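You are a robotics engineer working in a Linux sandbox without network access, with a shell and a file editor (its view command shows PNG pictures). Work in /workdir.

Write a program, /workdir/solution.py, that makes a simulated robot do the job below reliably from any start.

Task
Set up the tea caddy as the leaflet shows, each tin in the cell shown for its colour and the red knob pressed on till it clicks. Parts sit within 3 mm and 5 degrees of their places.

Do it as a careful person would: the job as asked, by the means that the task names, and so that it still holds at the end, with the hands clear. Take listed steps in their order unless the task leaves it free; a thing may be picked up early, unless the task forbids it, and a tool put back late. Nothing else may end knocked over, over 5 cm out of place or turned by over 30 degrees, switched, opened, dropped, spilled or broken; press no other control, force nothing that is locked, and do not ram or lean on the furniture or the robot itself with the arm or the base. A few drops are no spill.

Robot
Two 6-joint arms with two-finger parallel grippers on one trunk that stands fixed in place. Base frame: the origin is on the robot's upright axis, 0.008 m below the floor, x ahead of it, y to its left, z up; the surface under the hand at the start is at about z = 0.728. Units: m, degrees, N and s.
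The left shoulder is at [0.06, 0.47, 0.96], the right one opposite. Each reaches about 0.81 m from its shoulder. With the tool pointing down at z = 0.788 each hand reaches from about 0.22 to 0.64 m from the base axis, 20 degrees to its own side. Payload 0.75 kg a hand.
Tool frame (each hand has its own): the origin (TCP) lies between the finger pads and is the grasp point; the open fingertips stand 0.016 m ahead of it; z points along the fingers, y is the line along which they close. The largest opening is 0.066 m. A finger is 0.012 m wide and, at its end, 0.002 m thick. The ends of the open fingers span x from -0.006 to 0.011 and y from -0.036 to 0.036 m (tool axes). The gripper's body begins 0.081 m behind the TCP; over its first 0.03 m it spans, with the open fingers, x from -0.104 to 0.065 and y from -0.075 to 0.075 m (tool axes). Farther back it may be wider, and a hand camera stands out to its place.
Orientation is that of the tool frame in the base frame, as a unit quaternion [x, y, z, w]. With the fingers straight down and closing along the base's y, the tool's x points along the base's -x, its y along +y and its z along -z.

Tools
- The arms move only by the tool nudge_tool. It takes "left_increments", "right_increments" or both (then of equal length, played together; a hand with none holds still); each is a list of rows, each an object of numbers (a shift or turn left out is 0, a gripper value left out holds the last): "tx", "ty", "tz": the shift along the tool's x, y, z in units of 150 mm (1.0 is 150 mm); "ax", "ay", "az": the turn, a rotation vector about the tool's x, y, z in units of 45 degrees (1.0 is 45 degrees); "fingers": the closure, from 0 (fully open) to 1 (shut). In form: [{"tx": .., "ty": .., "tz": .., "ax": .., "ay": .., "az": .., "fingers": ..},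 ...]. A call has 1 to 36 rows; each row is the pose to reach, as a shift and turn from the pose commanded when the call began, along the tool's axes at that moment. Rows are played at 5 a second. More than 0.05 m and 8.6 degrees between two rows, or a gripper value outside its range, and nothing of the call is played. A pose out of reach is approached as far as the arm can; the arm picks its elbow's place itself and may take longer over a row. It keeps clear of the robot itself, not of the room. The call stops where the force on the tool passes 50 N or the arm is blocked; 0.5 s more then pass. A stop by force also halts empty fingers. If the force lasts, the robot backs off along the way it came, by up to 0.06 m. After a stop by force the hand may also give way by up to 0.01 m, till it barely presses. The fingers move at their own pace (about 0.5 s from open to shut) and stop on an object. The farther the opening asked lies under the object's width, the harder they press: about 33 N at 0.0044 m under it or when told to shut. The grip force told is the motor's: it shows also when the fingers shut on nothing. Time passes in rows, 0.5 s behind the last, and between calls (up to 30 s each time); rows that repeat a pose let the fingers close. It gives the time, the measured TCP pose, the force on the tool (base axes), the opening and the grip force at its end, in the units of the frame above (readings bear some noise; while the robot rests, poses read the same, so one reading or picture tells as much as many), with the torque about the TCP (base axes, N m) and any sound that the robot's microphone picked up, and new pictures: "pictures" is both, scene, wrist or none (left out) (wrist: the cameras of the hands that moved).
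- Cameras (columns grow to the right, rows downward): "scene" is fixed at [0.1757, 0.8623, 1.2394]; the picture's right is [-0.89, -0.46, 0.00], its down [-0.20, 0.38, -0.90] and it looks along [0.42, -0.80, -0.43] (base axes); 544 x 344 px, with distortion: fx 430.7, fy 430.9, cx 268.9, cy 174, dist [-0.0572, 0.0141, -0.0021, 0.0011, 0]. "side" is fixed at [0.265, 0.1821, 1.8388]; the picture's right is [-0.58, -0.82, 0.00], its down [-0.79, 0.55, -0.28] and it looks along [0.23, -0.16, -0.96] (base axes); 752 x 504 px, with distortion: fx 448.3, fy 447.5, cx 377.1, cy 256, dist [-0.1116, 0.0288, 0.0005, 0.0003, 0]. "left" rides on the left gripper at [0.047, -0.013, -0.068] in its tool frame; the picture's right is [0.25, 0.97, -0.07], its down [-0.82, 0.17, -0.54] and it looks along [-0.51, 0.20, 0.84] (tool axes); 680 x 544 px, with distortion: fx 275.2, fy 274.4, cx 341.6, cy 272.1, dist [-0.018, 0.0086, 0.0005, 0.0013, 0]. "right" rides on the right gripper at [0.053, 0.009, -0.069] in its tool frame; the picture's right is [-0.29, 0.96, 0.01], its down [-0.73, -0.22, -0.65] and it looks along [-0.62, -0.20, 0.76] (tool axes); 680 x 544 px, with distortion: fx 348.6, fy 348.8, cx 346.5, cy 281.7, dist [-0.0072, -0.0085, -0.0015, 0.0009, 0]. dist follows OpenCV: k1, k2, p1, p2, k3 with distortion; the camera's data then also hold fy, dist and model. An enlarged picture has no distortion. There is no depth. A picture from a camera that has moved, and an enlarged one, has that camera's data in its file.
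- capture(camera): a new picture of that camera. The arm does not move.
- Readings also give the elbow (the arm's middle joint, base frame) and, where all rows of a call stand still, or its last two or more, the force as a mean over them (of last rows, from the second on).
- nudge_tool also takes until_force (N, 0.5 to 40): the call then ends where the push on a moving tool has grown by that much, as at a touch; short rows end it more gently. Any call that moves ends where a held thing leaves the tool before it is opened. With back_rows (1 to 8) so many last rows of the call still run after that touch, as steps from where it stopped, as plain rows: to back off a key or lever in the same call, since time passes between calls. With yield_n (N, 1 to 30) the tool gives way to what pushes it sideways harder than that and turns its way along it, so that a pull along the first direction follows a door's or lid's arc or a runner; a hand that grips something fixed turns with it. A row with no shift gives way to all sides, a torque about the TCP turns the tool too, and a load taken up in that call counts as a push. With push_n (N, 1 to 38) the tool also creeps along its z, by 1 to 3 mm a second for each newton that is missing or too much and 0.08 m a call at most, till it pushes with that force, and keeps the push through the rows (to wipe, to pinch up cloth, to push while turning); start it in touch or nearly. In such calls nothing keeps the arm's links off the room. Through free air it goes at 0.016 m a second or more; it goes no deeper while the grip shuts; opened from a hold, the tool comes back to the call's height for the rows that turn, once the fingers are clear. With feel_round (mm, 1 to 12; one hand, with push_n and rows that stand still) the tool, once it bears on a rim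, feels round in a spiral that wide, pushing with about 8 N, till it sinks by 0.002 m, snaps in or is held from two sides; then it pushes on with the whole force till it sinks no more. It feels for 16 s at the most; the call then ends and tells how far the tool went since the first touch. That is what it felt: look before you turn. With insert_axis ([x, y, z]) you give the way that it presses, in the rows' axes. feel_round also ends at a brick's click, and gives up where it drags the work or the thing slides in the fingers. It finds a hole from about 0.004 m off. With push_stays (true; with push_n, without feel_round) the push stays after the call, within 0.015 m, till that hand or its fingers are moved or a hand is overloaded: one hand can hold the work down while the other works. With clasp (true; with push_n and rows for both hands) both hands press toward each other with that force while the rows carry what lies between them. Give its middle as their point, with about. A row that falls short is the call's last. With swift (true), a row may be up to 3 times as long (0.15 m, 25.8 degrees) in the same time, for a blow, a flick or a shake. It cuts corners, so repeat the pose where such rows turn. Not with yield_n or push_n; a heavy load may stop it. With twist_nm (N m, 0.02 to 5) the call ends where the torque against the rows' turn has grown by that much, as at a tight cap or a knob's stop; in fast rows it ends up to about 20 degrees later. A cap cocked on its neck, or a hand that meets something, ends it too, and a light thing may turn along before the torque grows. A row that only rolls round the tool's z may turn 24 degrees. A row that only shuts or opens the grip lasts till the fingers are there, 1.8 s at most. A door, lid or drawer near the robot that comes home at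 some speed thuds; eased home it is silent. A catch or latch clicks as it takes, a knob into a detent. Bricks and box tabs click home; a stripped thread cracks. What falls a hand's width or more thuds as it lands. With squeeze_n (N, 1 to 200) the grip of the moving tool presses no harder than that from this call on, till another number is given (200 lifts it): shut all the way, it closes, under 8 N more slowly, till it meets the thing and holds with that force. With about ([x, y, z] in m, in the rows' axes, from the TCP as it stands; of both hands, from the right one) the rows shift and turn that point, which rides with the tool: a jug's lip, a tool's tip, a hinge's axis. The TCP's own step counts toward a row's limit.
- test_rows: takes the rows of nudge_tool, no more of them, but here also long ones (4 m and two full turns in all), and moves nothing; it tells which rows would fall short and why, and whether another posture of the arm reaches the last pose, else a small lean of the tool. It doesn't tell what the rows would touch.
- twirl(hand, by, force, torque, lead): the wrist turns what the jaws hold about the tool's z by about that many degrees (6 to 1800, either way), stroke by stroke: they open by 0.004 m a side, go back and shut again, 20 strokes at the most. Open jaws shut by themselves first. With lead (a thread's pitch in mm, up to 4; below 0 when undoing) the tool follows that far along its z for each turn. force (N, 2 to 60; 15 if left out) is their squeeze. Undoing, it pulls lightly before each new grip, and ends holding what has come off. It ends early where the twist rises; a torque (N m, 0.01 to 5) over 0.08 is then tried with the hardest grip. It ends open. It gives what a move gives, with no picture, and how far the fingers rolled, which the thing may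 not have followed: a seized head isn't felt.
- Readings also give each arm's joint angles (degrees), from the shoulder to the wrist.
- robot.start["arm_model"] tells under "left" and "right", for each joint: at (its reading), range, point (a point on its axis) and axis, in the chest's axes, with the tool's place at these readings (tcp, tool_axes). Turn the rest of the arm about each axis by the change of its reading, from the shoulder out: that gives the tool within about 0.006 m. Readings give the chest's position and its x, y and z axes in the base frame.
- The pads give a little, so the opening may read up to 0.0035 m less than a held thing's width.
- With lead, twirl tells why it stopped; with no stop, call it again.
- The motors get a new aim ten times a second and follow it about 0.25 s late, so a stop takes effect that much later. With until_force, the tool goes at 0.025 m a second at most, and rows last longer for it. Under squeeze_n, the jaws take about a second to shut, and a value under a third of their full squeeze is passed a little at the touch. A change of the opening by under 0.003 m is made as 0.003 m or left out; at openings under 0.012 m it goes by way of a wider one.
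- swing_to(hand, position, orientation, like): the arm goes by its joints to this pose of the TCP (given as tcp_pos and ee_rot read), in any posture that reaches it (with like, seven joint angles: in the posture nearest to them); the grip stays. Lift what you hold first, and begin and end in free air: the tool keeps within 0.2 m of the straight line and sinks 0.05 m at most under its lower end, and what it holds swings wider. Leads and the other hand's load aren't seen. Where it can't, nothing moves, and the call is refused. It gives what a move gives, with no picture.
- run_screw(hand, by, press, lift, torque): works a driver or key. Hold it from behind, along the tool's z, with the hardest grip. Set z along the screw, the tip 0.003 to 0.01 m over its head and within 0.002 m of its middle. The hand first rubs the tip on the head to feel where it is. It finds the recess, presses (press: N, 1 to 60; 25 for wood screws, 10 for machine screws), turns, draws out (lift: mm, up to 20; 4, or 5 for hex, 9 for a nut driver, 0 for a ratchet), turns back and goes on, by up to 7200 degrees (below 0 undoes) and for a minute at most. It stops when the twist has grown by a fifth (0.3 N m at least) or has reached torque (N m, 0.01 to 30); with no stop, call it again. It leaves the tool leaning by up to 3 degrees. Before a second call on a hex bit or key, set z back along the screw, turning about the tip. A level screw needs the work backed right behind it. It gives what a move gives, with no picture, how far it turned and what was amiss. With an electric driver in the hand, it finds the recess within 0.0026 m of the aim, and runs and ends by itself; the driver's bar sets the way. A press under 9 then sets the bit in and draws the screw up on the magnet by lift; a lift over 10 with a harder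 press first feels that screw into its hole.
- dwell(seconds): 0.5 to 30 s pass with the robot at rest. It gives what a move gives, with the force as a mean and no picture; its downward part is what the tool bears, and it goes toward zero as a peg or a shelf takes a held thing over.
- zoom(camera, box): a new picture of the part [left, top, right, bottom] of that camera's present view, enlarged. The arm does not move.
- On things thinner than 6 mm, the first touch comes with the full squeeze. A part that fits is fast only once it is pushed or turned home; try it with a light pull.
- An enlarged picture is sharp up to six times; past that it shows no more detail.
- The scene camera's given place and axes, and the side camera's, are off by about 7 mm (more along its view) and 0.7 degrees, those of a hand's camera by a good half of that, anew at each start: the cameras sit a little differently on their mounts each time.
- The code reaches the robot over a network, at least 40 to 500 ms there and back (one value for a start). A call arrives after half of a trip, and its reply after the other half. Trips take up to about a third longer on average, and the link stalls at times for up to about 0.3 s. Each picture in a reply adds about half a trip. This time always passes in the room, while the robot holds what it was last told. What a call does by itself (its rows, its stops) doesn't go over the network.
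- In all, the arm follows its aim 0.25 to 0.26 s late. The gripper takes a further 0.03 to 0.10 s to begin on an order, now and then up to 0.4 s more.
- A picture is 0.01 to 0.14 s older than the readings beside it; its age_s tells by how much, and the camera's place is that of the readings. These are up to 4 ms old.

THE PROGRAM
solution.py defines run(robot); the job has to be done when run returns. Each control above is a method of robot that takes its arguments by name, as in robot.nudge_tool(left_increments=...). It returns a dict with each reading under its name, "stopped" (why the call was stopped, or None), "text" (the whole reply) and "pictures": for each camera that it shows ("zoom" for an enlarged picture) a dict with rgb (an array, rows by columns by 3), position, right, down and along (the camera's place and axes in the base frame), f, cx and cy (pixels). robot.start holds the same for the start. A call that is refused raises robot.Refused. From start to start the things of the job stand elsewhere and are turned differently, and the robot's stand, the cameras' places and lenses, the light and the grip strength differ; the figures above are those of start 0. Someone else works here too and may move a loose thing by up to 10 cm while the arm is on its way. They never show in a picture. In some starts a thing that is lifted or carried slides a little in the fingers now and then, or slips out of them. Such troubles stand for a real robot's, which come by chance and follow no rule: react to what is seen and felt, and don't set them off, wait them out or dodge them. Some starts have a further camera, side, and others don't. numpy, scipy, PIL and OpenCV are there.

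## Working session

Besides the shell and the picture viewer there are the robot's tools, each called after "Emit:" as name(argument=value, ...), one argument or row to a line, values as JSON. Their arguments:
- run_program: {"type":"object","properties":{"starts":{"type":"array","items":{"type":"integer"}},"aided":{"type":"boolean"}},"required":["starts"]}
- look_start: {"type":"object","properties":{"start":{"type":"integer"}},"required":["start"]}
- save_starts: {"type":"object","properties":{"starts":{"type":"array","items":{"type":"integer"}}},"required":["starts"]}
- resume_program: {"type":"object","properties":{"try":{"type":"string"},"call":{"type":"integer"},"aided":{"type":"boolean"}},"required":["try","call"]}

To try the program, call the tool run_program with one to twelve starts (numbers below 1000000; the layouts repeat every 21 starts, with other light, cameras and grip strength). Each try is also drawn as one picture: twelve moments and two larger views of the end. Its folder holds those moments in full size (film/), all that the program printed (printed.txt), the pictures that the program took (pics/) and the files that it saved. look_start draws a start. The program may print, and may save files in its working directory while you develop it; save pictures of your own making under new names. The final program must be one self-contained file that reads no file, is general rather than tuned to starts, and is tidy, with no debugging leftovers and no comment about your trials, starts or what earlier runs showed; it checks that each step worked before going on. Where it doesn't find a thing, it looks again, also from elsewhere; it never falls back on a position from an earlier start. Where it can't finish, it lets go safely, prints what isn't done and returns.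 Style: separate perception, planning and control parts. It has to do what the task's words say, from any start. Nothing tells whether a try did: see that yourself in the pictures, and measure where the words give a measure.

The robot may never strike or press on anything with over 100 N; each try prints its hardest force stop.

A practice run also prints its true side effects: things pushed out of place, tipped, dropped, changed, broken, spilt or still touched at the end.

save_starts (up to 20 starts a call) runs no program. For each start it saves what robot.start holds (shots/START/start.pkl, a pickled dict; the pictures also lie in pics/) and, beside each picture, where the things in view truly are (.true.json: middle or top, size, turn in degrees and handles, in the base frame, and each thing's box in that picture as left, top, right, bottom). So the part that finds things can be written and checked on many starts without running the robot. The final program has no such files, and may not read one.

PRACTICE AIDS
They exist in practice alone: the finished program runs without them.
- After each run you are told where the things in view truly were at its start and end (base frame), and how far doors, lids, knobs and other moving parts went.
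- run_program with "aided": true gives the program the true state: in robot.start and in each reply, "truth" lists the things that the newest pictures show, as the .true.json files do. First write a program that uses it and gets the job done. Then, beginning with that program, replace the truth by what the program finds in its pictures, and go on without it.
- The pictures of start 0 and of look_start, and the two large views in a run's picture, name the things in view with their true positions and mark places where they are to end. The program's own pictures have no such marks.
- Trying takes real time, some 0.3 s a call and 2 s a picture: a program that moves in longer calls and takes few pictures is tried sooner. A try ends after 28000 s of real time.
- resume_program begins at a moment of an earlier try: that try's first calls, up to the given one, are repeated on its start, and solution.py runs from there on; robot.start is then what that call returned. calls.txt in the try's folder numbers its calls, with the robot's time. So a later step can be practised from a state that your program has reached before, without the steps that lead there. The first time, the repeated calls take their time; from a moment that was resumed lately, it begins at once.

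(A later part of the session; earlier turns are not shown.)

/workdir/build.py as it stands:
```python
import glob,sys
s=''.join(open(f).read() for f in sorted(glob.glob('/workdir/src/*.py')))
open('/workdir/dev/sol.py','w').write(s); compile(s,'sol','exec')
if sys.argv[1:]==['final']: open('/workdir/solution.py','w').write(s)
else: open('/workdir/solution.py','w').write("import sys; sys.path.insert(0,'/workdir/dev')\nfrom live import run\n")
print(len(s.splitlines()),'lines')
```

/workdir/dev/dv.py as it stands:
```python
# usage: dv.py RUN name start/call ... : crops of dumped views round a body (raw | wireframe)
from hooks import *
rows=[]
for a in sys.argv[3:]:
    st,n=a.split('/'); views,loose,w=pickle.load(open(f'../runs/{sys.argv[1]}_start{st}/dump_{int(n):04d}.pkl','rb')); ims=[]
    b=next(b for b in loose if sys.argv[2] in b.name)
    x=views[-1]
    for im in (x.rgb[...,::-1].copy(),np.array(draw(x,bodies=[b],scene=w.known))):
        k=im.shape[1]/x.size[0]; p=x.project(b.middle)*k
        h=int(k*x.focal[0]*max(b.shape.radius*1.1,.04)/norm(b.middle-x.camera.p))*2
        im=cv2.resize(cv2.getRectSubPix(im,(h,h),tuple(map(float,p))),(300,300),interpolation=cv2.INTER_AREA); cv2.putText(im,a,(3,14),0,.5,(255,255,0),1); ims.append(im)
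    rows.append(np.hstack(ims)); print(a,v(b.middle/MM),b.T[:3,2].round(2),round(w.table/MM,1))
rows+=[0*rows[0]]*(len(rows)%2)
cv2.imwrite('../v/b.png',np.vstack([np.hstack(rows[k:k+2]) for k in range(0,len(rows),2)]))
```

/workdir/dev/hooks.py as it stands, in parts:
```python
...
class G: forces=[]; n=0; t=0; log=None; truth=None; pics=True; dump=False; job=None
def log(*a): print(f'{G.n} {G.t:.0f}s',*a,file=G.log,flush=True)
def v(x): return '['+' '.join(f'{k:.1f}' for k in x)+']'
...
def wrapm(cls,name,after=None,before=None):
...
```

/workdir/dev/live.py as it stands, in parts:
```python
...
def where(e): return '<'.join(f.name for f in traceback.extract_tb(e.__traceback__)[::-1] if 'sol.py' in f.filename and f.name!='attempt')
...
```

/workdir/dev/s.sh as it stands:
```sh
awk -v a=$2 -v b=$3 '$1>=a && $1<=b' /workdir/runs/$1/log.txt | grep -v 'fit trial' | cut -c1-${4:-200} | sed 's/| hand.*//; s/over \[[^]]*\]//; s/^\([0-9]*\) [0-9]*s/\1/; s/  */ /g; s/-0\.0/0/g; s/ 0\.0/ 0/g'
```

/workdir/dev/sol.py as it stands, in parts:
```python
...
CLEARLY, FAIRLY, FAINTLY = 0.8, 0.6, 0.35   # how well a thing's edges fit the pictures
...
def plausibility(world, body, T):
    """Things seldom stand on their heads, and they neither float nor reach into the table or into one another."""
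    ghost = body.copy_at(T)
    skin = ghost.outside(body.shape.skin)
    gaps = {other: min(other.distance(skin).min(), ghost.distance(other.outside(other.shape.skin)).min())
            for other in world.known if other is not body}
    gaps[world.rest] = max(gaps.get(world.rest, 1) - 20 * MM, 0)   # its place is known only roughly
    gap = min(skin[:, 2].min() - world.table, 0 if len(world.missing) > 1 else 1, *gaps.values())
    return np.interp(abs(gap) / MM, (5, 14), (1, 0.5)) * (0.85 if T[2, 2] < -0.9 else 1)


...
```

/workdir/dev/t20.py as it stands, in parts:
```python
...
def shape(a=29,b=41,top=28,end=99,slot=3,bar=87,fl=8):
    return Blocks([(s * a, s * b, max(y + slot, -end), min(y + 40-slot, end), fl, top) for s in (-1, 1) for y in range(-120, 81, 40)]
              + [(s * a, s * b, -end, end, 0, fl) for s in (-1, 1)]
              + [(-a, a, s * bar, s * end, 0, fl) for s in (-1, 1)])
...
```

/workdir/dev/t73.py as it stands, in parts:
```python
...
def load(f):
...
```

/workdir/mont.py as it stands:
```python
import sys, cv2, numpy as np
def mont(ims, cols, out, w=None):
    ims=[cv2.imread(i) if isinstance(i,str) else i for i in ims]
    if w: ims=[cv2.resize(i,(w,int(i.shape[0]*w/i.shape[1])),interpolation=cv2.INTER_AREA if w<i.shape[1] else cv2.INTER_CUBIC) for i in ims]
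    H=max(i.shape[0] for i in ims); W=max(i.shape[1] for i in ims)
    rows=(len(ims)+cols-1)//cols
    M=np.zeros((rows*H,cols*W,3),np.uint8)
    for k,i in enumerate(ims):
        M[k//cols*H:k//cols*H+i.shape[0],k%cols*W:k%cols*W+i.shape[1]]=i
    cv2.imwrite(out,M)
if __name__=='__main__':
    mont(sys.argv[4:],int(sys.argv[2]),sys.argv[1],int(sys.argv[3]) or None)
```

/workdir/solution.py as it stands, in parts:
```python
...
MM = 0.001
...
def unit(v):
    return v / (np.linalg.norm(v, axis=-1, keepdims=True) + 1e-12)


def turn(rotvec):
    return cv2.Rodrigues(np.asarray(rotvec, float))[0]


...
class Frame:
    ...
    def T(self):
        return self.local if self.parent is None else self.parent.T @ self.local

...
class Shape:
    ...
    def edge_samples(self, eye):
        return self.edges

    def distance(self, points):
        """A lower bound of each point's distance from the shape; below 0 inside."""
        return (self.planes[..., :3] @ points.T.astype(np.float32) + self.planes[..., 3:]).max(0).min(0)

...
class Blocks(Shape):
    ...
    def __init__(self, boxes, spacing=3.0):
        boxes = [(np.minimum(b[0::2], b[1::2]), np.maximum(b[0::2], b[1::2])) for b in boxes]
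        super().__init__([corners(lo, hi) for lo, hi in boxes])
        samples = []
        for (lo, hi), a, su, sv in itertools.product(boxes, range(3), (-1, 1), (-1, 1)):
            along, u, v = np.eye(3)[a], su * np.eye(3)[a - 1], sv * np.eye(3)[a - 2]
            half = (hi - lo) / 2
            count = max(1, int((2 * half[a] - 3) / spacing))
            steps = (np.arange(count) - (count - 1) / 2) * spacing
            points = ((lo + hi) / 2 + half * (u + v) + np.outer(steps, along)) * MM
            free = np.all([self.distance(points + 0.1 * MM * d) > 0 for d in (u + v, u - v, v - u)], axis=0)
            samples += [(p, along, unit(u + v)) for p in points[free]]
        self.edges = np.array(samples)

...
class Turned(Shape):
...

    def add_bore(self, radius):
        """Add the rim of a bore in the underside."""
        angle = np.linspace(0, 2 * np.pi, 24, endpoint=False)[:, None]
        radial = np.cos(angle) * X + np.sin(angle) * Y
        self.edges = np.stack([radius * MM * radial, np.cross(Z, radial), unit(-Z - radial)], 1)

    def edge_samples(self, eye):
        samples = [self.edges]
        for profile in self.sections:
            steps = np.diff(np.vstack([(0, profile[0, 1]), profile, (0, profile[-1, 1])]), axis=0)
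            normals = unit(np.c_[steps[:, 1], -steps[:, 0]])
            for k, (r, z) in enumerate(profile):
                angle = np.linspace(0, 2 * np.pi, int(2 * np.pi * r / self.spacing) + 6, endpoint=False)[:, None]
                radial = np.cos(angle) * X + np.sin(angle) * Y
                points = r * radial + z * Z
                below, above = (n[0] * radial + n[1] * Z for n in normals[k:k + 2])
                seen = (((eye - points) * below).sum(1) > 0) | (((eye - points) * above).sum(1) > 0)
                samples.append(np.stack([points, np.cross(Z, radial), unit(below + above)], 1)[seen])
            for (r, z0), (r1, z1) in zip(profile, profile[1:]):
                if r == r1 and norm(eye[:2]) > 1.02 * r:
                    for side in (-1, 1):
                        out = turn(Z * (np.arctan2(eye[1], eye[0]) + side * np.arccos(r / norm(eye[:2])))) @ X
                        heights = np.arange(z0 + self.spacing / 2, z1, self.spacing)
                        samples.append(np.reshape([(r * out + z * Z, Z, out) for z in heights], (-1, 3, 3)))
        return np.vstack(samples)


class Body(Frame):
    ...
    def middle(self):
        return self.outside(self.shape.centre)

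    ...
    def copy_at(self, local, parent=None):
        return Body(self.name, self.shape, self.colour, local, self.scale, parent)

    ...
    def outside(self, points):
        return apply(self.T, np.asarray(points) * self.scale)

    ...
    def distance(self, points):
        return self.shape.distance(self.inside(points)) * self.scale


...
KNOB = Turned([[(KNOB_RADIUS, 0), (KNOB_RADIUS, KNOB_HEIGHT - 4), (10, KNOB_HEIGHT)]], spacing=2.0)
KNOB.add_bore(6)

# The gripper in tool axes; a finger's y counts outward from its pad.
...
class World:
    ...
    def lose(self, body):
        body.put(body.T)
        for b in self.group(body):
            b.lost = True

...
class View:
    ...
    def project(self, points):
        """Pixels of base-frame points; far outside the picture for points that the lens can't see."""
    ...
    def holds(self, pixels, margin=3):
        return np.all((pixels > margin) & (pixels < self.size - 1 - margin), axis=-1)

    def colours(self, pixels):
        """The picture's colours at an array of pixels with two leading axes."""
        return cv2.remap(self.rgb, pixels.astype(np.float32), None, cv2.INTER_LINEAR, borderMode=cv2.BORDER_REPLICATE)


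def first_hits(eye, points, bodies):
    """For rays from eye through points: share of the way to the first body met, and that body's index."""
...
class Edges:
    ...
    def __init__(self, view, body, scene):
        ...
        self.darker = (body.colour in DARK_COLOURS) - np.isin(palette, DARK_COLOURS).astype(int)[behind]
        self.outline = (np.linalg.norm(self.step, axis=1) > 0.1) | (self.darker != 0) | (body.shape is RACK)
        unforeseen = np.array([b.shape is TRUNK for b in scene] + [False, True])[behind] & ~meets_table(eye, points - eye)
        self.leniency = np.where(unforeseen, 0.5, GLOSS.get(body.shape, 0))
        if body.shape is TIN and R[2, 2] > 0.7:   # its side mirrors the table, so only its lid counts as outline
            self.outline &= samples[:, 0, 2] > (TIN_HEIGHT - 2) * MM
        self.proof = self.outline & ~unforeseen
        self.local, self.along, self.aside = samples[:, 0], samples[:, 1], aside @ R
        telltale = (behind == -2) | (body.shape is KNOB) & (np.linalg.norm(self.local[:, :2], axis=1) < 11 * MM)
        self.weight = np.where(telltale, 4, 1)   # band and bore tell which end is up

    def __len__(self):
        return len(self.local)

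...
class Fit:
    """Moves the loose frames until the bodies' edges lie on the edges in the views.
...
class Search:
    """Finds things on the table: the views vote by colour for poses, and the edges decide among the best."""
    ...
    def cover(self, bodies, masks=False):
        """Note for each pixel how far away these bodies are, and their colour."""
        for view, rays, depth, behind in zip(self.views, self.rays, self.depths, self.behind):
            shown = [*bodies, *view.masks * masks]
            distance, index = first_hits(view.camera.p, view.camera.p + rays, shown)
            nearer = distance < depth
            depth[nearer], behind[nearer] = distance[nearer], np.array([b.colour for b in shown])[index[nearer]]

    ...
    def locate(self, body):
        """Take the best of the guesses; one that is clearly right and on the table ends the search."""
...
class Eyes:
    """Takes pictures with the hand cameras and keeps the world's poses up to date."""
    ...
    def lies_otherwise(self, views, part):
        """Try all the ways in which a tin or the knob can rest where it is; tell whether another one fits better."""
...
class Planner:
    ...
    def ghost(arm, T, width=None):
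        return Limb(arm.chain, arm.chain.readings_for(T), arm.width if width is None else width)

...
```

View /workdir/v/a.png

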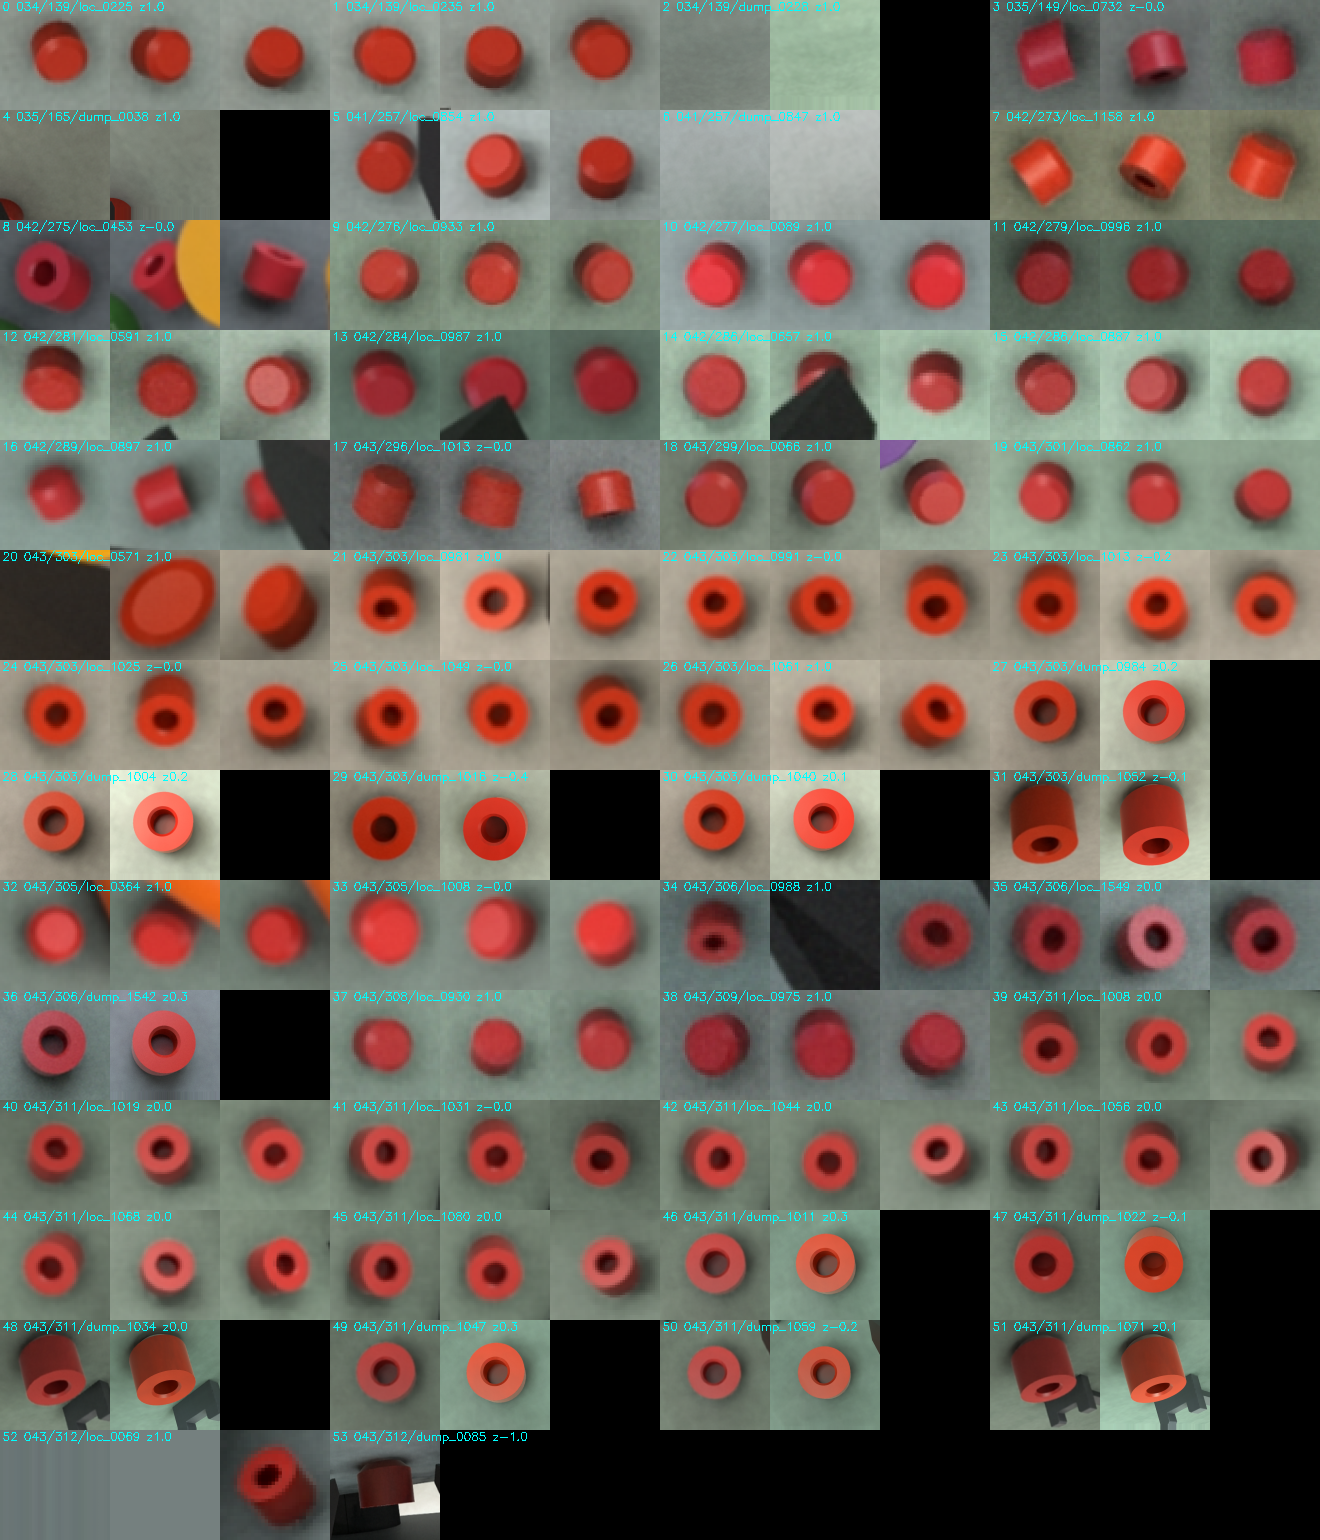

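```bash
cd /workdir && cat dev/t78.py dev/ed.py dev/t73.py | cut -c1-240; grep -n "plausibility" src/*.py; sed -n 1,58p src/b_shapes.py
```

```text
from hooks import *
_m=Search.merit; M=[]
def mm(s,b,T,sp):
    r=_m(s,b,T,sp); M.append((r*plausibility(s.world,b,b.T),b.T[2,2])); return r
Search.merit=mm
def test(f,reach=.17):
    views,b,w,c=pickle.load(open(f,'rb')); M.clear(); old=b.middle,b.T; b.put(c); spot=np.r_[b.middle[:2],w.table]; w.lose(b); t0=time.time()
    for reach,least in zip((.17,.3,.5),(FAIRLY,FAIRLY,FAINTLY)):
        S=Search(views,w,spot,(reach,reach)); S.cover(w.known); S.locate(b,least)
        if not b.lost: break
    return '%s %s %s z%.1f m%.2f d%.0f %.0fs'%(f.split('start')[1].replace('loc_','')[:-4],b.name[:6],'LOST' if b.lost else v((b.middle-w.table*Z)/MM),b.T[2,2],max(M)[0],norm(b.middle-old[0])/MM,time.time()-t0),b,old,max(M)[0]
if __name__=='__main__':
  for a in sys.argv[2:]:
    st,n=a.split('/'); print(test(f'../runs/{sys.argv[1]}_start{st}/loc_{int(n):04d}.pkl')[0],' '.join('%d'%(100*r) for r,z in M[:24]))
import glob
def _f(f,a):
    f='/workdir/'+(f if '.' in f else 'src/'+f+'.py')
    if a not in open(f).read():
        c=[g for g in glob.glob('/workdir/src/*.py') if a in open(g).read()]
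        if len(c)==1 and 'src/' in f: return c[0]
        print('!! NOT FOUND',f,repr(a[:70])); return None
    return f
def sub(f,a,b,n=1):
    f=_f(f,a)
    if f: s=open(f).read(); open(f,'w').write(s.replace(a,b) if n==0 else s.replace(a,b,n))
def cut(f,a,b,new=''):
    f=_f(f,a)
    if f:
        s=open(f).read(); i=s.index(a); j=len(s) if b is None else s.find(b,i)
        if j<0: print('!! END NOT FOUND',f,repr(b[:70])); open('/tmp/lost_edit.txt','w').write(new)
        else: open(f,'w').write(s[:i]+new+s[j:])
def app(f,s): open('/workdir/'+f,'a').write(s)
# cache calibrations; collect leaflet lid tones
from hooks import *
from multiprocessing import Pool
import os
def load(f):
    shots=pickle.load(open(f,'rb'))[0]; st=int(f.split('start')[-1].split('/')[0]); tw=fill(World(),saved(st%21)); c=f'/workdir/dev/cal/{st}.pkl'
    chains=list({s.limb.chain.name:s.limb.chain for s in shots}.values()); w=World()
    if not os.path.exists(c):
        for k in chains: k.offsets=k.sag=np.zeros(6)
        calibrate_arms(chains,shots,w); pickle.dump((shots,w.caddy.T,w.caddy.scale),open(c,'wb'))
    shots,T,w.caddy.scale=pickle.load(open(c,'rb')); w.caddy.put(T); w.caddy.lost=False; w.measure()
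    A=w.caddy.T@inverse(tw.caddy.T)
    for b in [b for b in tw.things if b.parent is None]: b.put(A@b.T)
    return st,shots,w,tw
F=list({f.split('start')[-1]:f for f in sorted(glob.glob('/workdir/runs/0[2-9]*/shots.pkl')) if int(f[14:17])>=28}.values())
def one(f):
    st,shots,w,tw=load(f); L=[]; _r=sol.resemblance; _l=sol.linear_sum_assignment; last=[None]; C=[]
    def r(t,c):
        if t.shape==(8,3): last[0]=t.copy()
        return _r(t,c)
    def l(m):
        a=_l(m); C.append(((-m)[a].min(),last[0])); return a
    sol.resemblance,sol.linear_sum_assignment=r,l
    for s in shots:
        C.clear(); o=read_leaflet(s.view,w)
        if o: L.append((o,*max(C,key=lambda c:c[0])))
    sol.resemblance,sol.linear_sum_assignment=_r,_l
    return st,L
if __name__=='__main__':
    R=Pool(2).map(one,F); pickle.dump(R,open('leaf.pkl','wb'))
src/f_finding.py:220:                    merit = self.merit(body, T, spread) * plausibility(self.world, body, body.T)
src/f_finding.py:245:def plausibility(world, body, T):
src/g_tracking.py:80:            return evidence * plausibility(self.world, part, T), T


# =============================================================================
# Shapes of the parts (mm, at nominal size; the common scale is measured)
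# =============================================================================

# Colours as log(R/G), log(G/B).
CHROMA = {
    "table": (-0.10, 0.02), "grey": (0.0, 0.0), "oak": (0.40, 0.62), "birch": (0.16, 0.32), "blue": (0.0, -1.30),
    "red": (1.25, 0.15), "orange": (0.72, 0.95), "yellow": (0.17, 1.45), "green": (-0.75, 0.80),
    "teal": (-1.05, -0.05), "purple": (0.62, -1.0), "white": (0.02, 0.03), "black": (0.0, -0.05),
}
DARK_COLOURS = ("grey", "black")
TIN_COLOURS = ("red", "orange", "yellow", "green", "teal", "purple", "white", "black")


def hull_planes(points):
    return np.unique(np.round(ConvexHull(points).equations, 7), axis=0)


def corners(lo, hi):
    return np.array(list(itertools.product(*zip(lo, hi))), float)


def skin_points(vertices, spacing=12 * MM):
    """Points along the edges and face diagonals of a convex solid, with its corners."""
    pairs = {tuple(sorted(pair)) for face in ConvexHull(vertices).simplices for pair in itertools.combinations(face, 2)}
    points = np.vstack([np.linspace(vertices[a], vertices[b], int(2 * norm(vertices[a] - vertices[b]) / spacing) + 2)
                        for a, b in pairs])
    points = points[np.argsort(-np.linalg.norm((points - vertices.mean(0)) / np.ptp(vertices, axis=0), axis=1))]
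    return np.vstack([vertices, points[np.unique(points // spacing, axis=0, return_index=True)[1]]])


class Shape:
    """Convex solids for occlusion and clearance, and edge samples for fitting.

    An edge sample is a point, the edge's direction there and a direction out of the material.
    """

    def __init__(self, solids, lines=()):
        self.solids = [np.asarray(s, float) * MM for s in solids]
        planes = [hull_planes(s) for s in self.solids]
        most = max(map(len, planes))
        self.planes = np.array([np.resize(p, (most, 4)) for p in planes], np.float32).transpose(1, 0, 2)
        self.vertices = np.vstack(self.solids)
        self.centre = (self.vertices.min(0) + self.vertices.max(0)) / 2
        self.radius = np.linalg.norm(self.vertices - self.centre, axis=1).max()
        self.skin = np.vstack([skin_points(s) for s in self.solids])
        first, samples = self.solids[0], []
        for a, b in lines:
            faces = planes[0][np.abs(planes[0] @ np.r_[(first[a] + first[b]) / 2, 1]) < 1e-6]
            samples += [(p, unit(first[b] - first[a]), unit(faces[:, :3].sum(0)))
                        for p in np.linspace(first[a], first[b], int(norm(first[b] - first[a]) / MM) + 2)[1:-1]]
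        self.edges, self.paint = np.reshape(samples, (-1, 3, 3)), np.zeros((0, 3, 3))

    def edge_samples(self, eye):
        return self.edges
```

```bash
cd /workdir && PYTHONPATH=. python3 - <<'E'
from dev.ed import *
cut('b_shapes','    def add_bore(self','    def edge_samples(self, eye):\n        samples')
sub('b_shapes','        samples = [self.edges]\n','        samples = []\n')
sub('c_parts','KNOB.add_bore(6)\n','')
cut('e_vision','        telltale = ','\n    def __len__','        self.weight = np.where(behind == -2, 4, 1)   # a tin\'s band tells which end is up\n')
sub('f_finding','def plausibility(world, body, T):','''def bore_sign(views, knob, scene):
    """Up to 1 where the views show the knob's dark bore in its place, down to -1 where they show that face blank."""
    points = knob.outside([[turn(Z * k * np.pi / 4) @ (radius, 0, -0.3) * MM for k in range(8)] for radius in (2, 10)])
    total, weight = 0, 0.2
    for view in views:
        facing, pixels = unit(knob.p - view.camera.p) @ knob.T[:3, 2], view.project(points)
        if facing > 0.25 and view.holds(pixels).all() and first_hits(view.camera.p, np.vstack(points), scene + view.masks)[0].min() > 1:
            bore, face = np.log(view.colours(pixels)[..., 0] + 10.0)
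            total += facing * np.clip((np.percentile(face, 25) - np.median(bore)) / 0.2 - 1, -1, 1)
            weight += facing
    return total / weight


def plausibility(views, world, body, T):''')
sub('f_finding','''    gaps = {other: min(other.distance(skin).min(), ghost.distance(other.outside(other.shape.skin)).min())
            for other in world.known if other is not body}
''','''    others = [other for other in world.known if other is not body]
    gaps = {other: min(other.distance(skin).min(), ghost.distance(other.outside(other.shape.skin)).min()) for other in others}
''')
sub('f_finding','''    return np.interp(abs(gap) / MM, (5, 14), (1, 0.5)) * (0.85 if T[2, 2] < -0.9 else 1)''','''    way_up = (0.85 if T[2, 2] < -0.9 else 1) + (0.35 * bore_sign(views, ghost, others) if body.shape is KNOB else 0)
    return np.interp(abs(gap) / MM, (5, 14), (1, 0.5)) * way_up''')
sub('f_finding','plausibility(self.world, body, body.T)','plausibility(self.views, self.world, body, body.T)')
sub('g_tracking','plausibility(self.world, part, T)','plausibility(views, self.world, part, T)')
sub('dev/t78.py','plausibility(s.world','plausibility(s.views,s.world')
E
python3 build.py; cp bak/solution_036.py solution.py; cd dev; cat > t92.py <<'E'
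from hooks import *
from multiprocessing import Pool
S=pickle.load(open('knobsets.pkl','rb'))
LAB={**dict.fromkeys([0,1,5,9,10,11,12,13,14,15,18,19,20,32,33,37,38],1),**dict.fromkeys([3,7,8,16,17],0),**dict.fromkeys([*range(21,32),34,35,36,*range(39,54)],-1)}
_p=sol.plausibility; M=[]; last=[0]
_e=Fit.evidence
def ev(s): last[0]=_e(s); return last[0]
Fit.evidence=ev
def pl(views,w,b,T):
    r=_p(views,w,b,T); M.append((r*last[0],last[0],bore_sign(views,b.copy_at(T),[k for k in w.known if k is not b]),T[2,2])); return r
sol.plausibility=pl
def one(i):
    f=S[i]; D=pickle.load(open(f,'rb')); views,w=D[0],D[2]; b=w.knob; M.clear()
    if 'loc_' in f:
        spot=np.r_[b.middle[:2],w.table]; w.lose(b); s=Search(views,w,spot,(.05,.05)); s.cover(w.known); s.locate(b,FAIRLY)
    else: Eyes(None,w,[]).lies_otherwise(views,b)
    best=[max([m for m in M if lo<m[3]<hi]+[(0,0,0,0)]) for lo,hi in((.9,2),(-.9,.9),(-2,-.9))]
    k=1-LAB[i]; ratio=best[k][0]/max(max(m[0] for j,m in enumerate(best) if j!=k),1e-3)
    return f'{i} {f[-13:-9]} true {LAB[i]:2d} got {b.T[2,2]:4.1f} ratio {ratio:.2f} '+' | '.join('%.2f %.2f %+.1f'%m[:3] for m in best)+(' BAD' if abs(b.T[2,2]-LAB[i])>.4 or b.lost else '')
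if __name__=='__main__': print('\n'.join(Pool(2).map(one,[int(a) for a in sys.argv[1:]] or sorted(LAB),1)))
E
time python3 t92.py
```

```text
2972 lines
0 /loc true  1 got  1.0 ratio 1.57 1.01 1.01 +0.0 | 0.65 0.65 +0.0 | 0.43 0.82 -0.9
1 /loc true  1 got  1.0 ratio 1.47 0.99 0.99 +0.0 | 0.68 0.68 +0.0 | 0.49 0.94 -0.9
3 /loc true  0 got -0.0 ratio 1.71 0.63 0.63 +0.0 | 1.08 0.89 +0.6 | 0.36 0.69 -0.9
5 /loc true  1 got  1.0 ratio 2.01 1.16 1.16 +0.0 | 0.58 0.58 +0.0 | 0.48 0.91 -0.9
7 /loc true  0 got  0.0 ratio 1.30 0.74 0.74 +0.0 | 0.96 0.96 +0.0 | 0.38 0.73 -0.9
8 /loc true  0 got -0.6 ratio 1.96 0.60 0.60 +0.0 | 1.17 0.93 +0.7 | 0.34 0.65 -0.9 BAD
9 /loc true  1 got  1.0 ratio 1.88 1.14 1.14 +0.0 | 0.61 0.77 -0.6 | 0.54 1.03 -0.9
10 /loc true  1 got  1.0 ratio 1.24 0.93 0.93 +0.0 | 0.76 0.76 +0.0 | 0.50 0.96 -0.9
11 /loc true  1 got  1.0 ratio 1.75 1.01 1.01 +0.0 | 0.57 0.57 +0.0 | 0.46 0.87 -0.9
12 /loc true  1 got  1.0 ratio 1.80 1.01 1.01 +0.0 | 0.56 0.56 +0.0 | 0.45 0.87 -0.9
13 /loc true  1 got  1.0 ratio 1.31 0.81 0.81 +0.0 | 0.62 0.62 +0.0 | 0.44 0.83 -0.9
14 /loc true  1 got  1.0 ratio 1.80 1.02 1.02 +0.0 | 0.54 0.68 -0.6 | 0.57 1.06 -0.9
15 /loc true  1 got  1.0 ratio 1.50 1.16 1.16 +0.0 | 0.77 0.77 +0.0 | 0.58 1.11 -0.9
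16 /loc true  0 got  0.0 ratio 1.31 0.72 0.72 +0.0 | 0.94 0.94 +0.0 | 0.45 0.83 -0.9
17 /loc true  0 got -0.0 ratio 1.45 0.73 0.73 +0.0 | 1.06 1.06 +0.0 | 0.46 0.88 -0.9
18 /loc true  1 got  1.0 ratio 1.64 1.14 1.14 +0.0 | 0.70 0.70 +0.0 | 0.55 1.06 -0.9
19 /loc true  1 got  1.0 ratio 1.51 1.11 1.11 +0.0 | 0.74 0.74 +0.0 | 0.55 1.04 -0.9
20 /loc true  1 got  1.0 ratio 2.19 0.84 0.84 +0.0 | 0.36 0.36 +0.0 | 0.39 0.72 -0.9
21 /loc true -1 got -1.0 ratio 1.54 0.74 0.74 +0.0 | 0.74 0.74 +0.0 | 1.14 0.97 +0.9
22 /loc true -1 got -1.0 ratio 1.28 0.88 0.88 +0.0 | 0.65 0.65 +0.0 | 1.12 0.95 +0.9
23 /loc true -1 got -1.0 ratio 1.36 0.83 0.83 +0.0 | 0.70 0.70 +0.0 | 1.13 0.96 +0.9
24 /loc true -1 got -1.0 ratio 1.33 0.91 0.91 +0.0 | 0.57 0.72 -0.6 | 1.21 1.03 +0.9
25 /loc true -1 got -1.0 ratio 1.40 0.81 0.81 +0.0 | 0.78 0.78 +0.0 | 1.13 0.96 +0.9
26 /loc true -1 got -1.0 ratio 1.20 0.90 0.90 +0.0 | 0.68 0.68 +0.0 | 1.08 0.92 +0.9
27 dump true -1 got -1.0 ratio 1.78 0.64 0.64 +0.0 | 0.33 0.33 +0.0 | 1.14 0.98 +0.9
28 dump true -1 got -1.0 ratio 1.76 0.70 0.70 +0.0 | 0.28 0.28 +0.0 | 1.23 1.05 +0.9
29 dump true -1 got -1.0 ratio 1.70 0.71 0.71 +0.0 | 0.29 0.29 +0.0 | 1.21 1.03 +0.9
30 dump true -1 got -1.0 ratio 1.75 0.71 0.71 +0.0 | 0.32 0.32 +0.0 | 1.24 1.06 +0.9
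31 dump true -1 got -1.0 ratio 1.71 0.61 0.61 +0.0 | 0.45 0.45 +0.0 | 1.04 0.91 +0.8
32 /loc true  1 got  1.0 ratio 1.46 1.01 1.01 +0.0 | 0.69 0.69 +0.0 | 0.51 0.97 -0.9
33 /loc true  1 got  1.0 ratio 1.84 1.10 1.10 +0.0 | 0.60 0.79 -0.7 | 0.56 1.06 -0.9
34 /loc true -1 got -1.0 ratio 1.26 1.05 1.05 +0.0 | 0.74 0.74 +0.0 | 1.33 1.14 +0.9
35 /loc true -1 got -1.0 ratio 1.41 0.89 0.89 +0.0 | 0.52 0.67 -0.6 | 1.25 1.07 +0.9
36 dump true -1 got -1.0 ratio 1.70 0.72 0.72 +0.0 | 0.32 0.32 +0.0 | 1.22 1.05 +0.9
37 /loc true  1 got  1.0 ratio 1.97 1.07 1.07 +0.0 | 0.55 0.70 -0.6 | 0.49 0.94 -0.9
38 /loc true  1 got  1.0 ratio 1.36 1.04 1.04 +0.0 | 0.77 0.77 +0.0 | 0.54 1.04 -0.9
39 /loc true -1 got -1.0 ratio 1.44 0.99 0.99 +0.0 | 0.72 0.91 -0.6 | 1.43 1.22 +0.9
40 /loc true -1 got -1.0 ratio 1.48 0.93 0.93 +0.0 | 0.64 0.83 -0.6 | 1.37 1.17 +0.9
41 /loc true -1 got -1.0 ratio 1.46 0.97 0.97 +0.0 | 0.85 0.85 +0.0 | 1.43 1.21 +0.9
42 /loc true -1 got -1.0 ratio 1.23 0.98 0.98 +0.0 | 0.65 0.83 -0.6 | 1.20 1.02 +0.9
43 /loc true -1 got -1.0 ratio 1.39 0.98 0.98 +0.0 | 0.71 0.71 +0.0 | 1.37 1.17 +0.9
44 /loc true -1 got -1.0 ratio 1.67 0.73 0.73 +0.0 | 0.66 0.84 -0.6 | 1.22 1.04 +0.9
45 /loc true -1 got -1.0 ratio 1.27 1.08 1.08 +0.0 | 0.85 0.85 +0.0 | 1.37 1.17 +0.9
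46 dump true -1 got -1.0 ratio 1.74 0.74 0.74 +0.0 | 0.30 0.30 +0.0 | 1.29 1.11 +0.9
47 dump true -1 got -1.0 ratio 1.62 0.78 0.78 +0.0 | 0.40 0.40 +0.0 | 1.26 1.08 +0.9
48 dump true -1 got -1.0 ratio 1.66 0.74 0.74 +0.0 | 0.46 0.46 +0.0 | 1.23 1.08 +0.8
49 dump true -1 got -1.0 ratio 1.76 0.71 0.71 +0.0 | 0.29 0.29 +0.0 | 1.26 1.08 +0.9
50 dump true -1 got -1.0 ratio 1.76 0.81 0.81 +0.0 | 0.34 0.34 +0.0 | 1.43 1.23 +0.9
51 dump true -1 got -1.0 ratio 1.50 0.68 0.68 +0.0 | 0.45 0.45 +0.0 | 1.02 0.91 +0.8
52 /loc true -1 got -1.0 ratio 1.47 0.85 0.85 +0.0 | 0.89 0.89 +0.0 | 1.32 1.13 +0.9
53 dump true -1 got -1.0 ratio 1.39 0.44 0.44 +0.0 | 0.36 0.36 +0.0 | 0.61 0.72 +0.0
real	0m14.319s
user	0m26.545s
sys	0m0.900s
```

```bash
cd /workdir; cat >> dev/live.py <<'E'
def a_lo(e,r,c,views,b):
    if r and G.pics: log('  otherwise',b.name,v(c[:3,2]),v(b.T[:3,2])); pickle.dump((views,[b],e.world),open(f'dump_{G.n:04d}.pkl','wb'))
wrapm(Eyes,'lies_otherwise',a_lo,lambda e,views,b:b.T)
E
bash dev/s.sh 043_start294 396 440 170
```

```text
397 . travel l 41 [560.8 340.5 898.1] w 13.3 F [-0.4 0.4 0.7]
398 fit size_up | card 42 0.60 [-0.1 -0.3 0 1.2 0 -0.6] 
398 fit size_up | card 23 0.46 [-0.3 -0.1 0.5 2.8 0.2 -4.4] 
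398 settle 0 [1.7 -1.1 0.2] [0.2 -0.1 -0.5]
399 . settle l 8 [559.1 340.9 858.0] w 13.3 F [0.3 -0.2 0.2]
399 settle 1 [-0.1 -0.6 0.1] [0.2 -0.1 -0.6]
400 fit reach_for | card 30 0.43 [0.0 -0.4 -0.1 -0.8 0 0.3] 
400 fit reach_for | card 37 0.60 [-0.1 -2.1 -0.5 0.9 0 0] 
401 . settle l 2 [556.6 341.7 861.7] w 13.3 F [4.8 -2.1 -1.0]
402 . settle l 2 [553.3 342.6 854.0] w 13.3 F [-2.2 1.3 1.2]
403 . settle l 2 [557.6 341.4 861.4] w 13.3 F [-0.7 0.1 -1.5]
404 . settle l 2 [554.8 341.5 856.9] w 13.3 F [0.7 0 1.4]
404 settle 4 [-0.5 -0.5 -0.4] [-0.1 -0.1 -0.2]
404 TAKE left card
405 . grip l 2 [554.5 341.6 856.4] w 4.7 F [-1.1 1.3 2.0]
406 . move_by l 7 [553.8 341.4 896.8] w 4.7 F [1.2 0.1 -3.2]
407 . move_by r 18 [280.8 -5.5 962.7] w 13.3 F [-0.4 0.3 -2.6]
408 . travel r 15 [341.0 -331.1 1060.5] w 13.3 F [3.2 0.8 1.1]
409 . travel l 14 [358.6 27.6 950.1] w 4.7 F [-3.6 4.2 -1.8]
409 WATCH right
410 . travel r 26 [452.0 -64.4 879.7] w 65.9 F [-4.2 -1.9 1.4]
413 fit track_held | caddy 358 0.71 [0.2 -0.7 0 0 0 -0.2] | card 100 0.44 [10.3 -0.6 4.2 -0.3 -6.9 -0.2] 
413 fit track_held | caddy 369 0.72 [0.1 -0.9 0.2 0 0 -0.2] | card 96 0.41 [9.0 -0.7 4.7 -0.3 -7.3 -0.2] 
414 . settle l 8 [359.9 26.2 911.4] w 4.7 F [-2.4 5.0 -0.3]
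414 settle 1 [0 0.4 0.6] [0.1 -0.2 -0.2]
417 fit track_held | caddy 323 0.73 [-0.3 0.1 0 0 0 0] | card 106 0.35 [-1.6 0.8 0.1 0.3 0.7 0.3] 
417 fit track_held | caddy 312 0.61 [-0.2 0.2 0.2 0 0 0] | card 87 0.34 [-7.2 0.6 1.3 0.4 -1.4 -0.1] 
417 fit track_held | caddy 323 0.73 [-0.3 0.1 0 0 0 0] | card 106 0.35 [-1.6 0.8 0.1 0.3 0.7 0.3] 
417 fit track_held | caddy 312 0.61 [-0.2 0.2 0.2 0 0 0] | card 87 0.34 [-7.2 0.6 1.3 0.4 -1.4 -0.1] 
417 PRINT 417 Trouble: the card isn't where it was expected. track<track<track_held<align<ins
417 RECOVER card
418 . move_by l 7 [360.0 26.4 950.6] w 4.7 F [-4.2 6.5 -1.4]
418 SLOT_IN card
419 . travel l 2 [359.7 24.9 946.0] w 4.7 F [0.5 0.3 0.5]
419 WATCH right
420 . travel r 4 [461.2 -74.8 852.9] w 65.9 F [-4.0 -2.3 1.0]
423 fit track_held | caddy 402 0.76 [-0.5 0.1 0 0 0 0] | card 73 0.27 [6.0 0.4 0.6 0.3 -0.7 -0.1] 
423 fit track_held | caddy 379 0.76 [-0.2 0 0.3 0 0 0] | card 68 0.26 [-1.8 1.1 -3.5 0.2 5.3 1.0] 
423 fit track_held | caddy 402 0.76 [-0.5 0.1 0 0 0 0] | card 73 0.27 [6.0 0.4 0.6 0.3 -0.7 -0.1] 
423 fit track_held | caddy 379 0.76 [-0.2 0 0.3 0 0 0] | card 68 0.26 [-1.8 1.1 -3.5 0.2 5.3 1.0] 
423 PRINT 423 Trouble: the card isn't where it was expected. track<track<track_held<align<ins
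423 RECOVER card
424 . travel l 15 [338.4 333.6 1062.6] w 4.7 F [2.8 -1.2 0.2]
425 . travel r 27 [340.0 -330.4 1058.5] w 65.9 F [4.2 0.8 1.1]
425 SLOT_IN card
426 . travel l 15 [357.0 22.9 948.0] w 4.7 F [-3.8 5.9 -2.2]
426 WATCH right
427 . travel r 27 [460.8 -74.5 853.2] w 65.9 F [-4.4 -1.7 1.7]
430 fit track_held | caddy 419 0.74 [-0.2 -0.2 0 0 0 0] | card 83 0.26 [2.0 -0.8 0.1 -0.4 -0.5 0] 
430 fit track_held | caddy 429 0.70 [-0.1 -0.2 0.1 0 0 0] | card 69 0.24 [8.4 -0.2 2.7 0.2 -5.0 -1.0] 
430 fit track_held | caddy 419 0.74 [-0.2 -0.2 0 0 0 0] | card 83 0.26 [2.0 -0.8 0.1 -0.4 -0.5 0] 
430 fit track_held | caddy 429 0.70 [-0.1 -0.2 0.1 0 0 0] | card 69 0.24 [8.4 -0.2 2.7 0.2 -5.0 -1.0] 
430 PRINT 430 Trouble: the card isn't where it was expected. track<track<track_held<align<ins
430 RECOVER card
431 . travel l 15 [338.7 334.0 1060.8] w 0 F [2.9 -0.9 1.1]
432 !! ['heard: thud', 'stopped in row 1 (left hand): the held thing left the tool; the commanded pose is now the measured one'] [0.3382, 0.335, 1.0598] [0.4634, -0.
434 SLOT_IN card
435 . travel l 33 [474.2 56.0 933.3] w 0 F [-4.8 2.4 2.4]
435 PRINT 435 Trouble: the card isn't where it was expected. check_hold<pass_on<plan_plate<sl
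435 RECOVER card
435 SURVEY
438 . travel l 35 [338.5 331.4 1060.5] w 0 F [3.5 -1.4 1.1]
439 . travel r 31 [339.3 -330.3 1059.1] w 65.9 F [2.8 1.7 1.0]
440 . travel l 6 [401.4 411.4 1125.0] w 65.5 F [-2.9 -0.4 -2.0]
```

```bash
cd /workdir && cd runs/043_start294 && python3 /workdir/mont.py /workdir/v/a.png 1 1500 fit_0398.jpg fit_0413.jpg fit_0423.jpg && python3 -c "
import cv2,numpy as np
a=[cv2.imread(f'fit_0{n}.jpg') for n in (398,400,413,423)]
print([x.shape for x in a])
top=np.hstack([cv2.resize(x,(750,600)) for x in a[:2]])
cv2.imwrite('/workdir/v/a.png',np.vstack([top]+[cv2.resize(x,(1500,400),interpolation=cv2.INTER_AREA) for x in a[2:]]))"; cd /workdir; bash dev/s.sh 043_start294 285 396 150 | grep -v "settle\| feed"
```

```text
[(544, 680, 3), (544, 680, 3), (545, 2040, 3), (545, 2040, 3)]
304 fit track_held | caddy 354 0.66 [2.4 -0.1 0 0 0 0.1] | long divider 139 0.61 [4.0 0.1 -0.9 0 2.8 0.2] 
304 fit track_held | caddy 408 0.89 [6.8 -0.5 0 0 0 0.4] | long divider 141 0.65 [-3.0 0.1 -0.8 0.1 3.0 0.2] 
319 fit track_held | caddy 367 0.59 [0.9 0.2 0 0 0 0] | long divider 169 0.67 [0.5 -0.3 -0.2 -0.2 0.1 -0.1] 
319 fit track_held | caddy 408 0.87 [5.5 -0.3 -0.1 0 0 0.4] | long divider 164 0.63 [-7.0 -0.2 0 -0.2 0.2 -0.1] 
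338 fit track_held | caddy 366 0.57 [1.6 0.1 0 0 0 0.1] | long divider 157 0.49 [0.1 0.2 0 0.3 0.1 0] 
338 fit track_held | caddy 414 0.91 [6.3 -0.3 0 0 0 0.5] | long divider 159 0.54 [-7.5 0.2 0.2 0.3 0.2 0] 
350 PRINT 350 Trouble: the long divider doesn't go in. insert<slot_in
350 RECOVER long divider
351 . move_by l 21 [280.2 5.9 971.2] w 4.3 F [-2.1 6.2 -2.1]
351 SLOT_IN long divider
352 . travel r 24 [339.9 -331.4 1058.9] w 65.9 F [2.1 1.6 1.2]
353 . travel l 28 [452.4 32.7 1027.2] w 4.3 F [5.4 -5.4 1.1]
354 fit track_held | long divider 39 0.80 [-0.3 -0.2 -0.8 0 0.5 -0.2] 
355 . travel r 20 [404.5 -17.4 1060.2] w 23.8 F [-2.1 -3.5 -1.8]
356 fit size_up | long divider 68 0.80 [-1.0 0 0.1 0 0.8 0.3] 
358 fit reach_for | long divider 28 0.73 [0.1 0 0.2 0 -0.2 0] 
359 TAKE right long divider
360 . grip r 2 [422.7 -24.8 1021.3] w 4.3 F [-1.7 -1.6 0.2]
360 LET_GO left
361 . grip l 2 [452.9 33.0 1028.4] w 24.2 F [5.1 -4.8 0.6]
363 . move_by l 7 [442.9 52.6 1058.4] w 24.2 F [3.2 -2.5 -5.9]
364 . travel r 11 [279.1 1.1 960.8] w 4.3 F [0.7 1.4 1.1]
364 WATCH left
365 . travel l 16 [410.1 104.8 860.6] w 65.9 F [-0.5 1.4 0.9]
367 fit track_held | caddy 271 0.90 [5.2 0.3 0 0 0 0.6] | long divider 42 0.80 [-4.7 -0.1 -0.2 -0.1 0 0.1] 
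371 fit track_held | caddy 281 0.88 [0.1 0.2 0 0 0 0.1] | long divider 48 0.31 [0.1 0.8 -0.7 0.6 0.8 -1.1] 
371 fit track_held | caddy 307 0.93 [0.1 0.2 -0.1 0 0 0.1] | long divider 76 0.92 [-7.0 -0.1 8.7 0.1 12.0 0.1] 
371 PRINT 371 Trouble: the long divider has swivelled in the fingers. track_held<align<insert<slot_in
371 RECOVER long divider
372 . move_by r 17 [280.2 -8.0 961.5] w 4.3 F [-0.1 0.4 -2.9]
372 SLOT_IN long divider
373 . travel r 7 [280.7 -6.2 963.3] w 4.3 F [0.4 0.3 0.6]
373 WATCH left
374 . travel l 2 [408.9 99.0 859.1] w 65.9 F [-4.2 2.4 1.7]
376 fit track_held | caddy 308 0.89 [-0.1 -0.3 0 0 0 0] | long divider 48 0.80 [-0.1 0.2 -0.8 -0.3 0 -0.1] 
379 fit track_held | caddy 277 0.91 [0.6 0.4 0 0 0 0.1] | long divider 114 0.90 [0.1 0 0.6 0.2 0.1 0] 
387 . ease r 2 [279.8 -6.9 784.4] w 4.3 F [-0.2 -0.2 -1.3]
389 fit track_held | caddy 236 0.74 [-0.3 -0.2 0 0 0 -0.1] | long divider 56 0.80 [-0.6 -0.1 0.1 0.1 0.2 0.1] 
389 LET_GO right caddy
390 . grip r 2 [279.9 -6.0 784.8] w 13.3 F [0.4 1.0 -0.7]
392 . move_by r 7 [280.5 -5.6 828.7] w 13.3 F [0.7 0.1 -2.5]
394 fit leave_seated | caddy 335 0.79 [0.1 0 0 0 0 0] | long divider 62 0.81 [0.1 -0.4 -0.8 0.2 0.1 0] 
394 SEATED long divider [0.1 -0.4 -0.8 0.2 0.1 0]
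395 CHECKPOINT 5
395 SLOT_IN card
```

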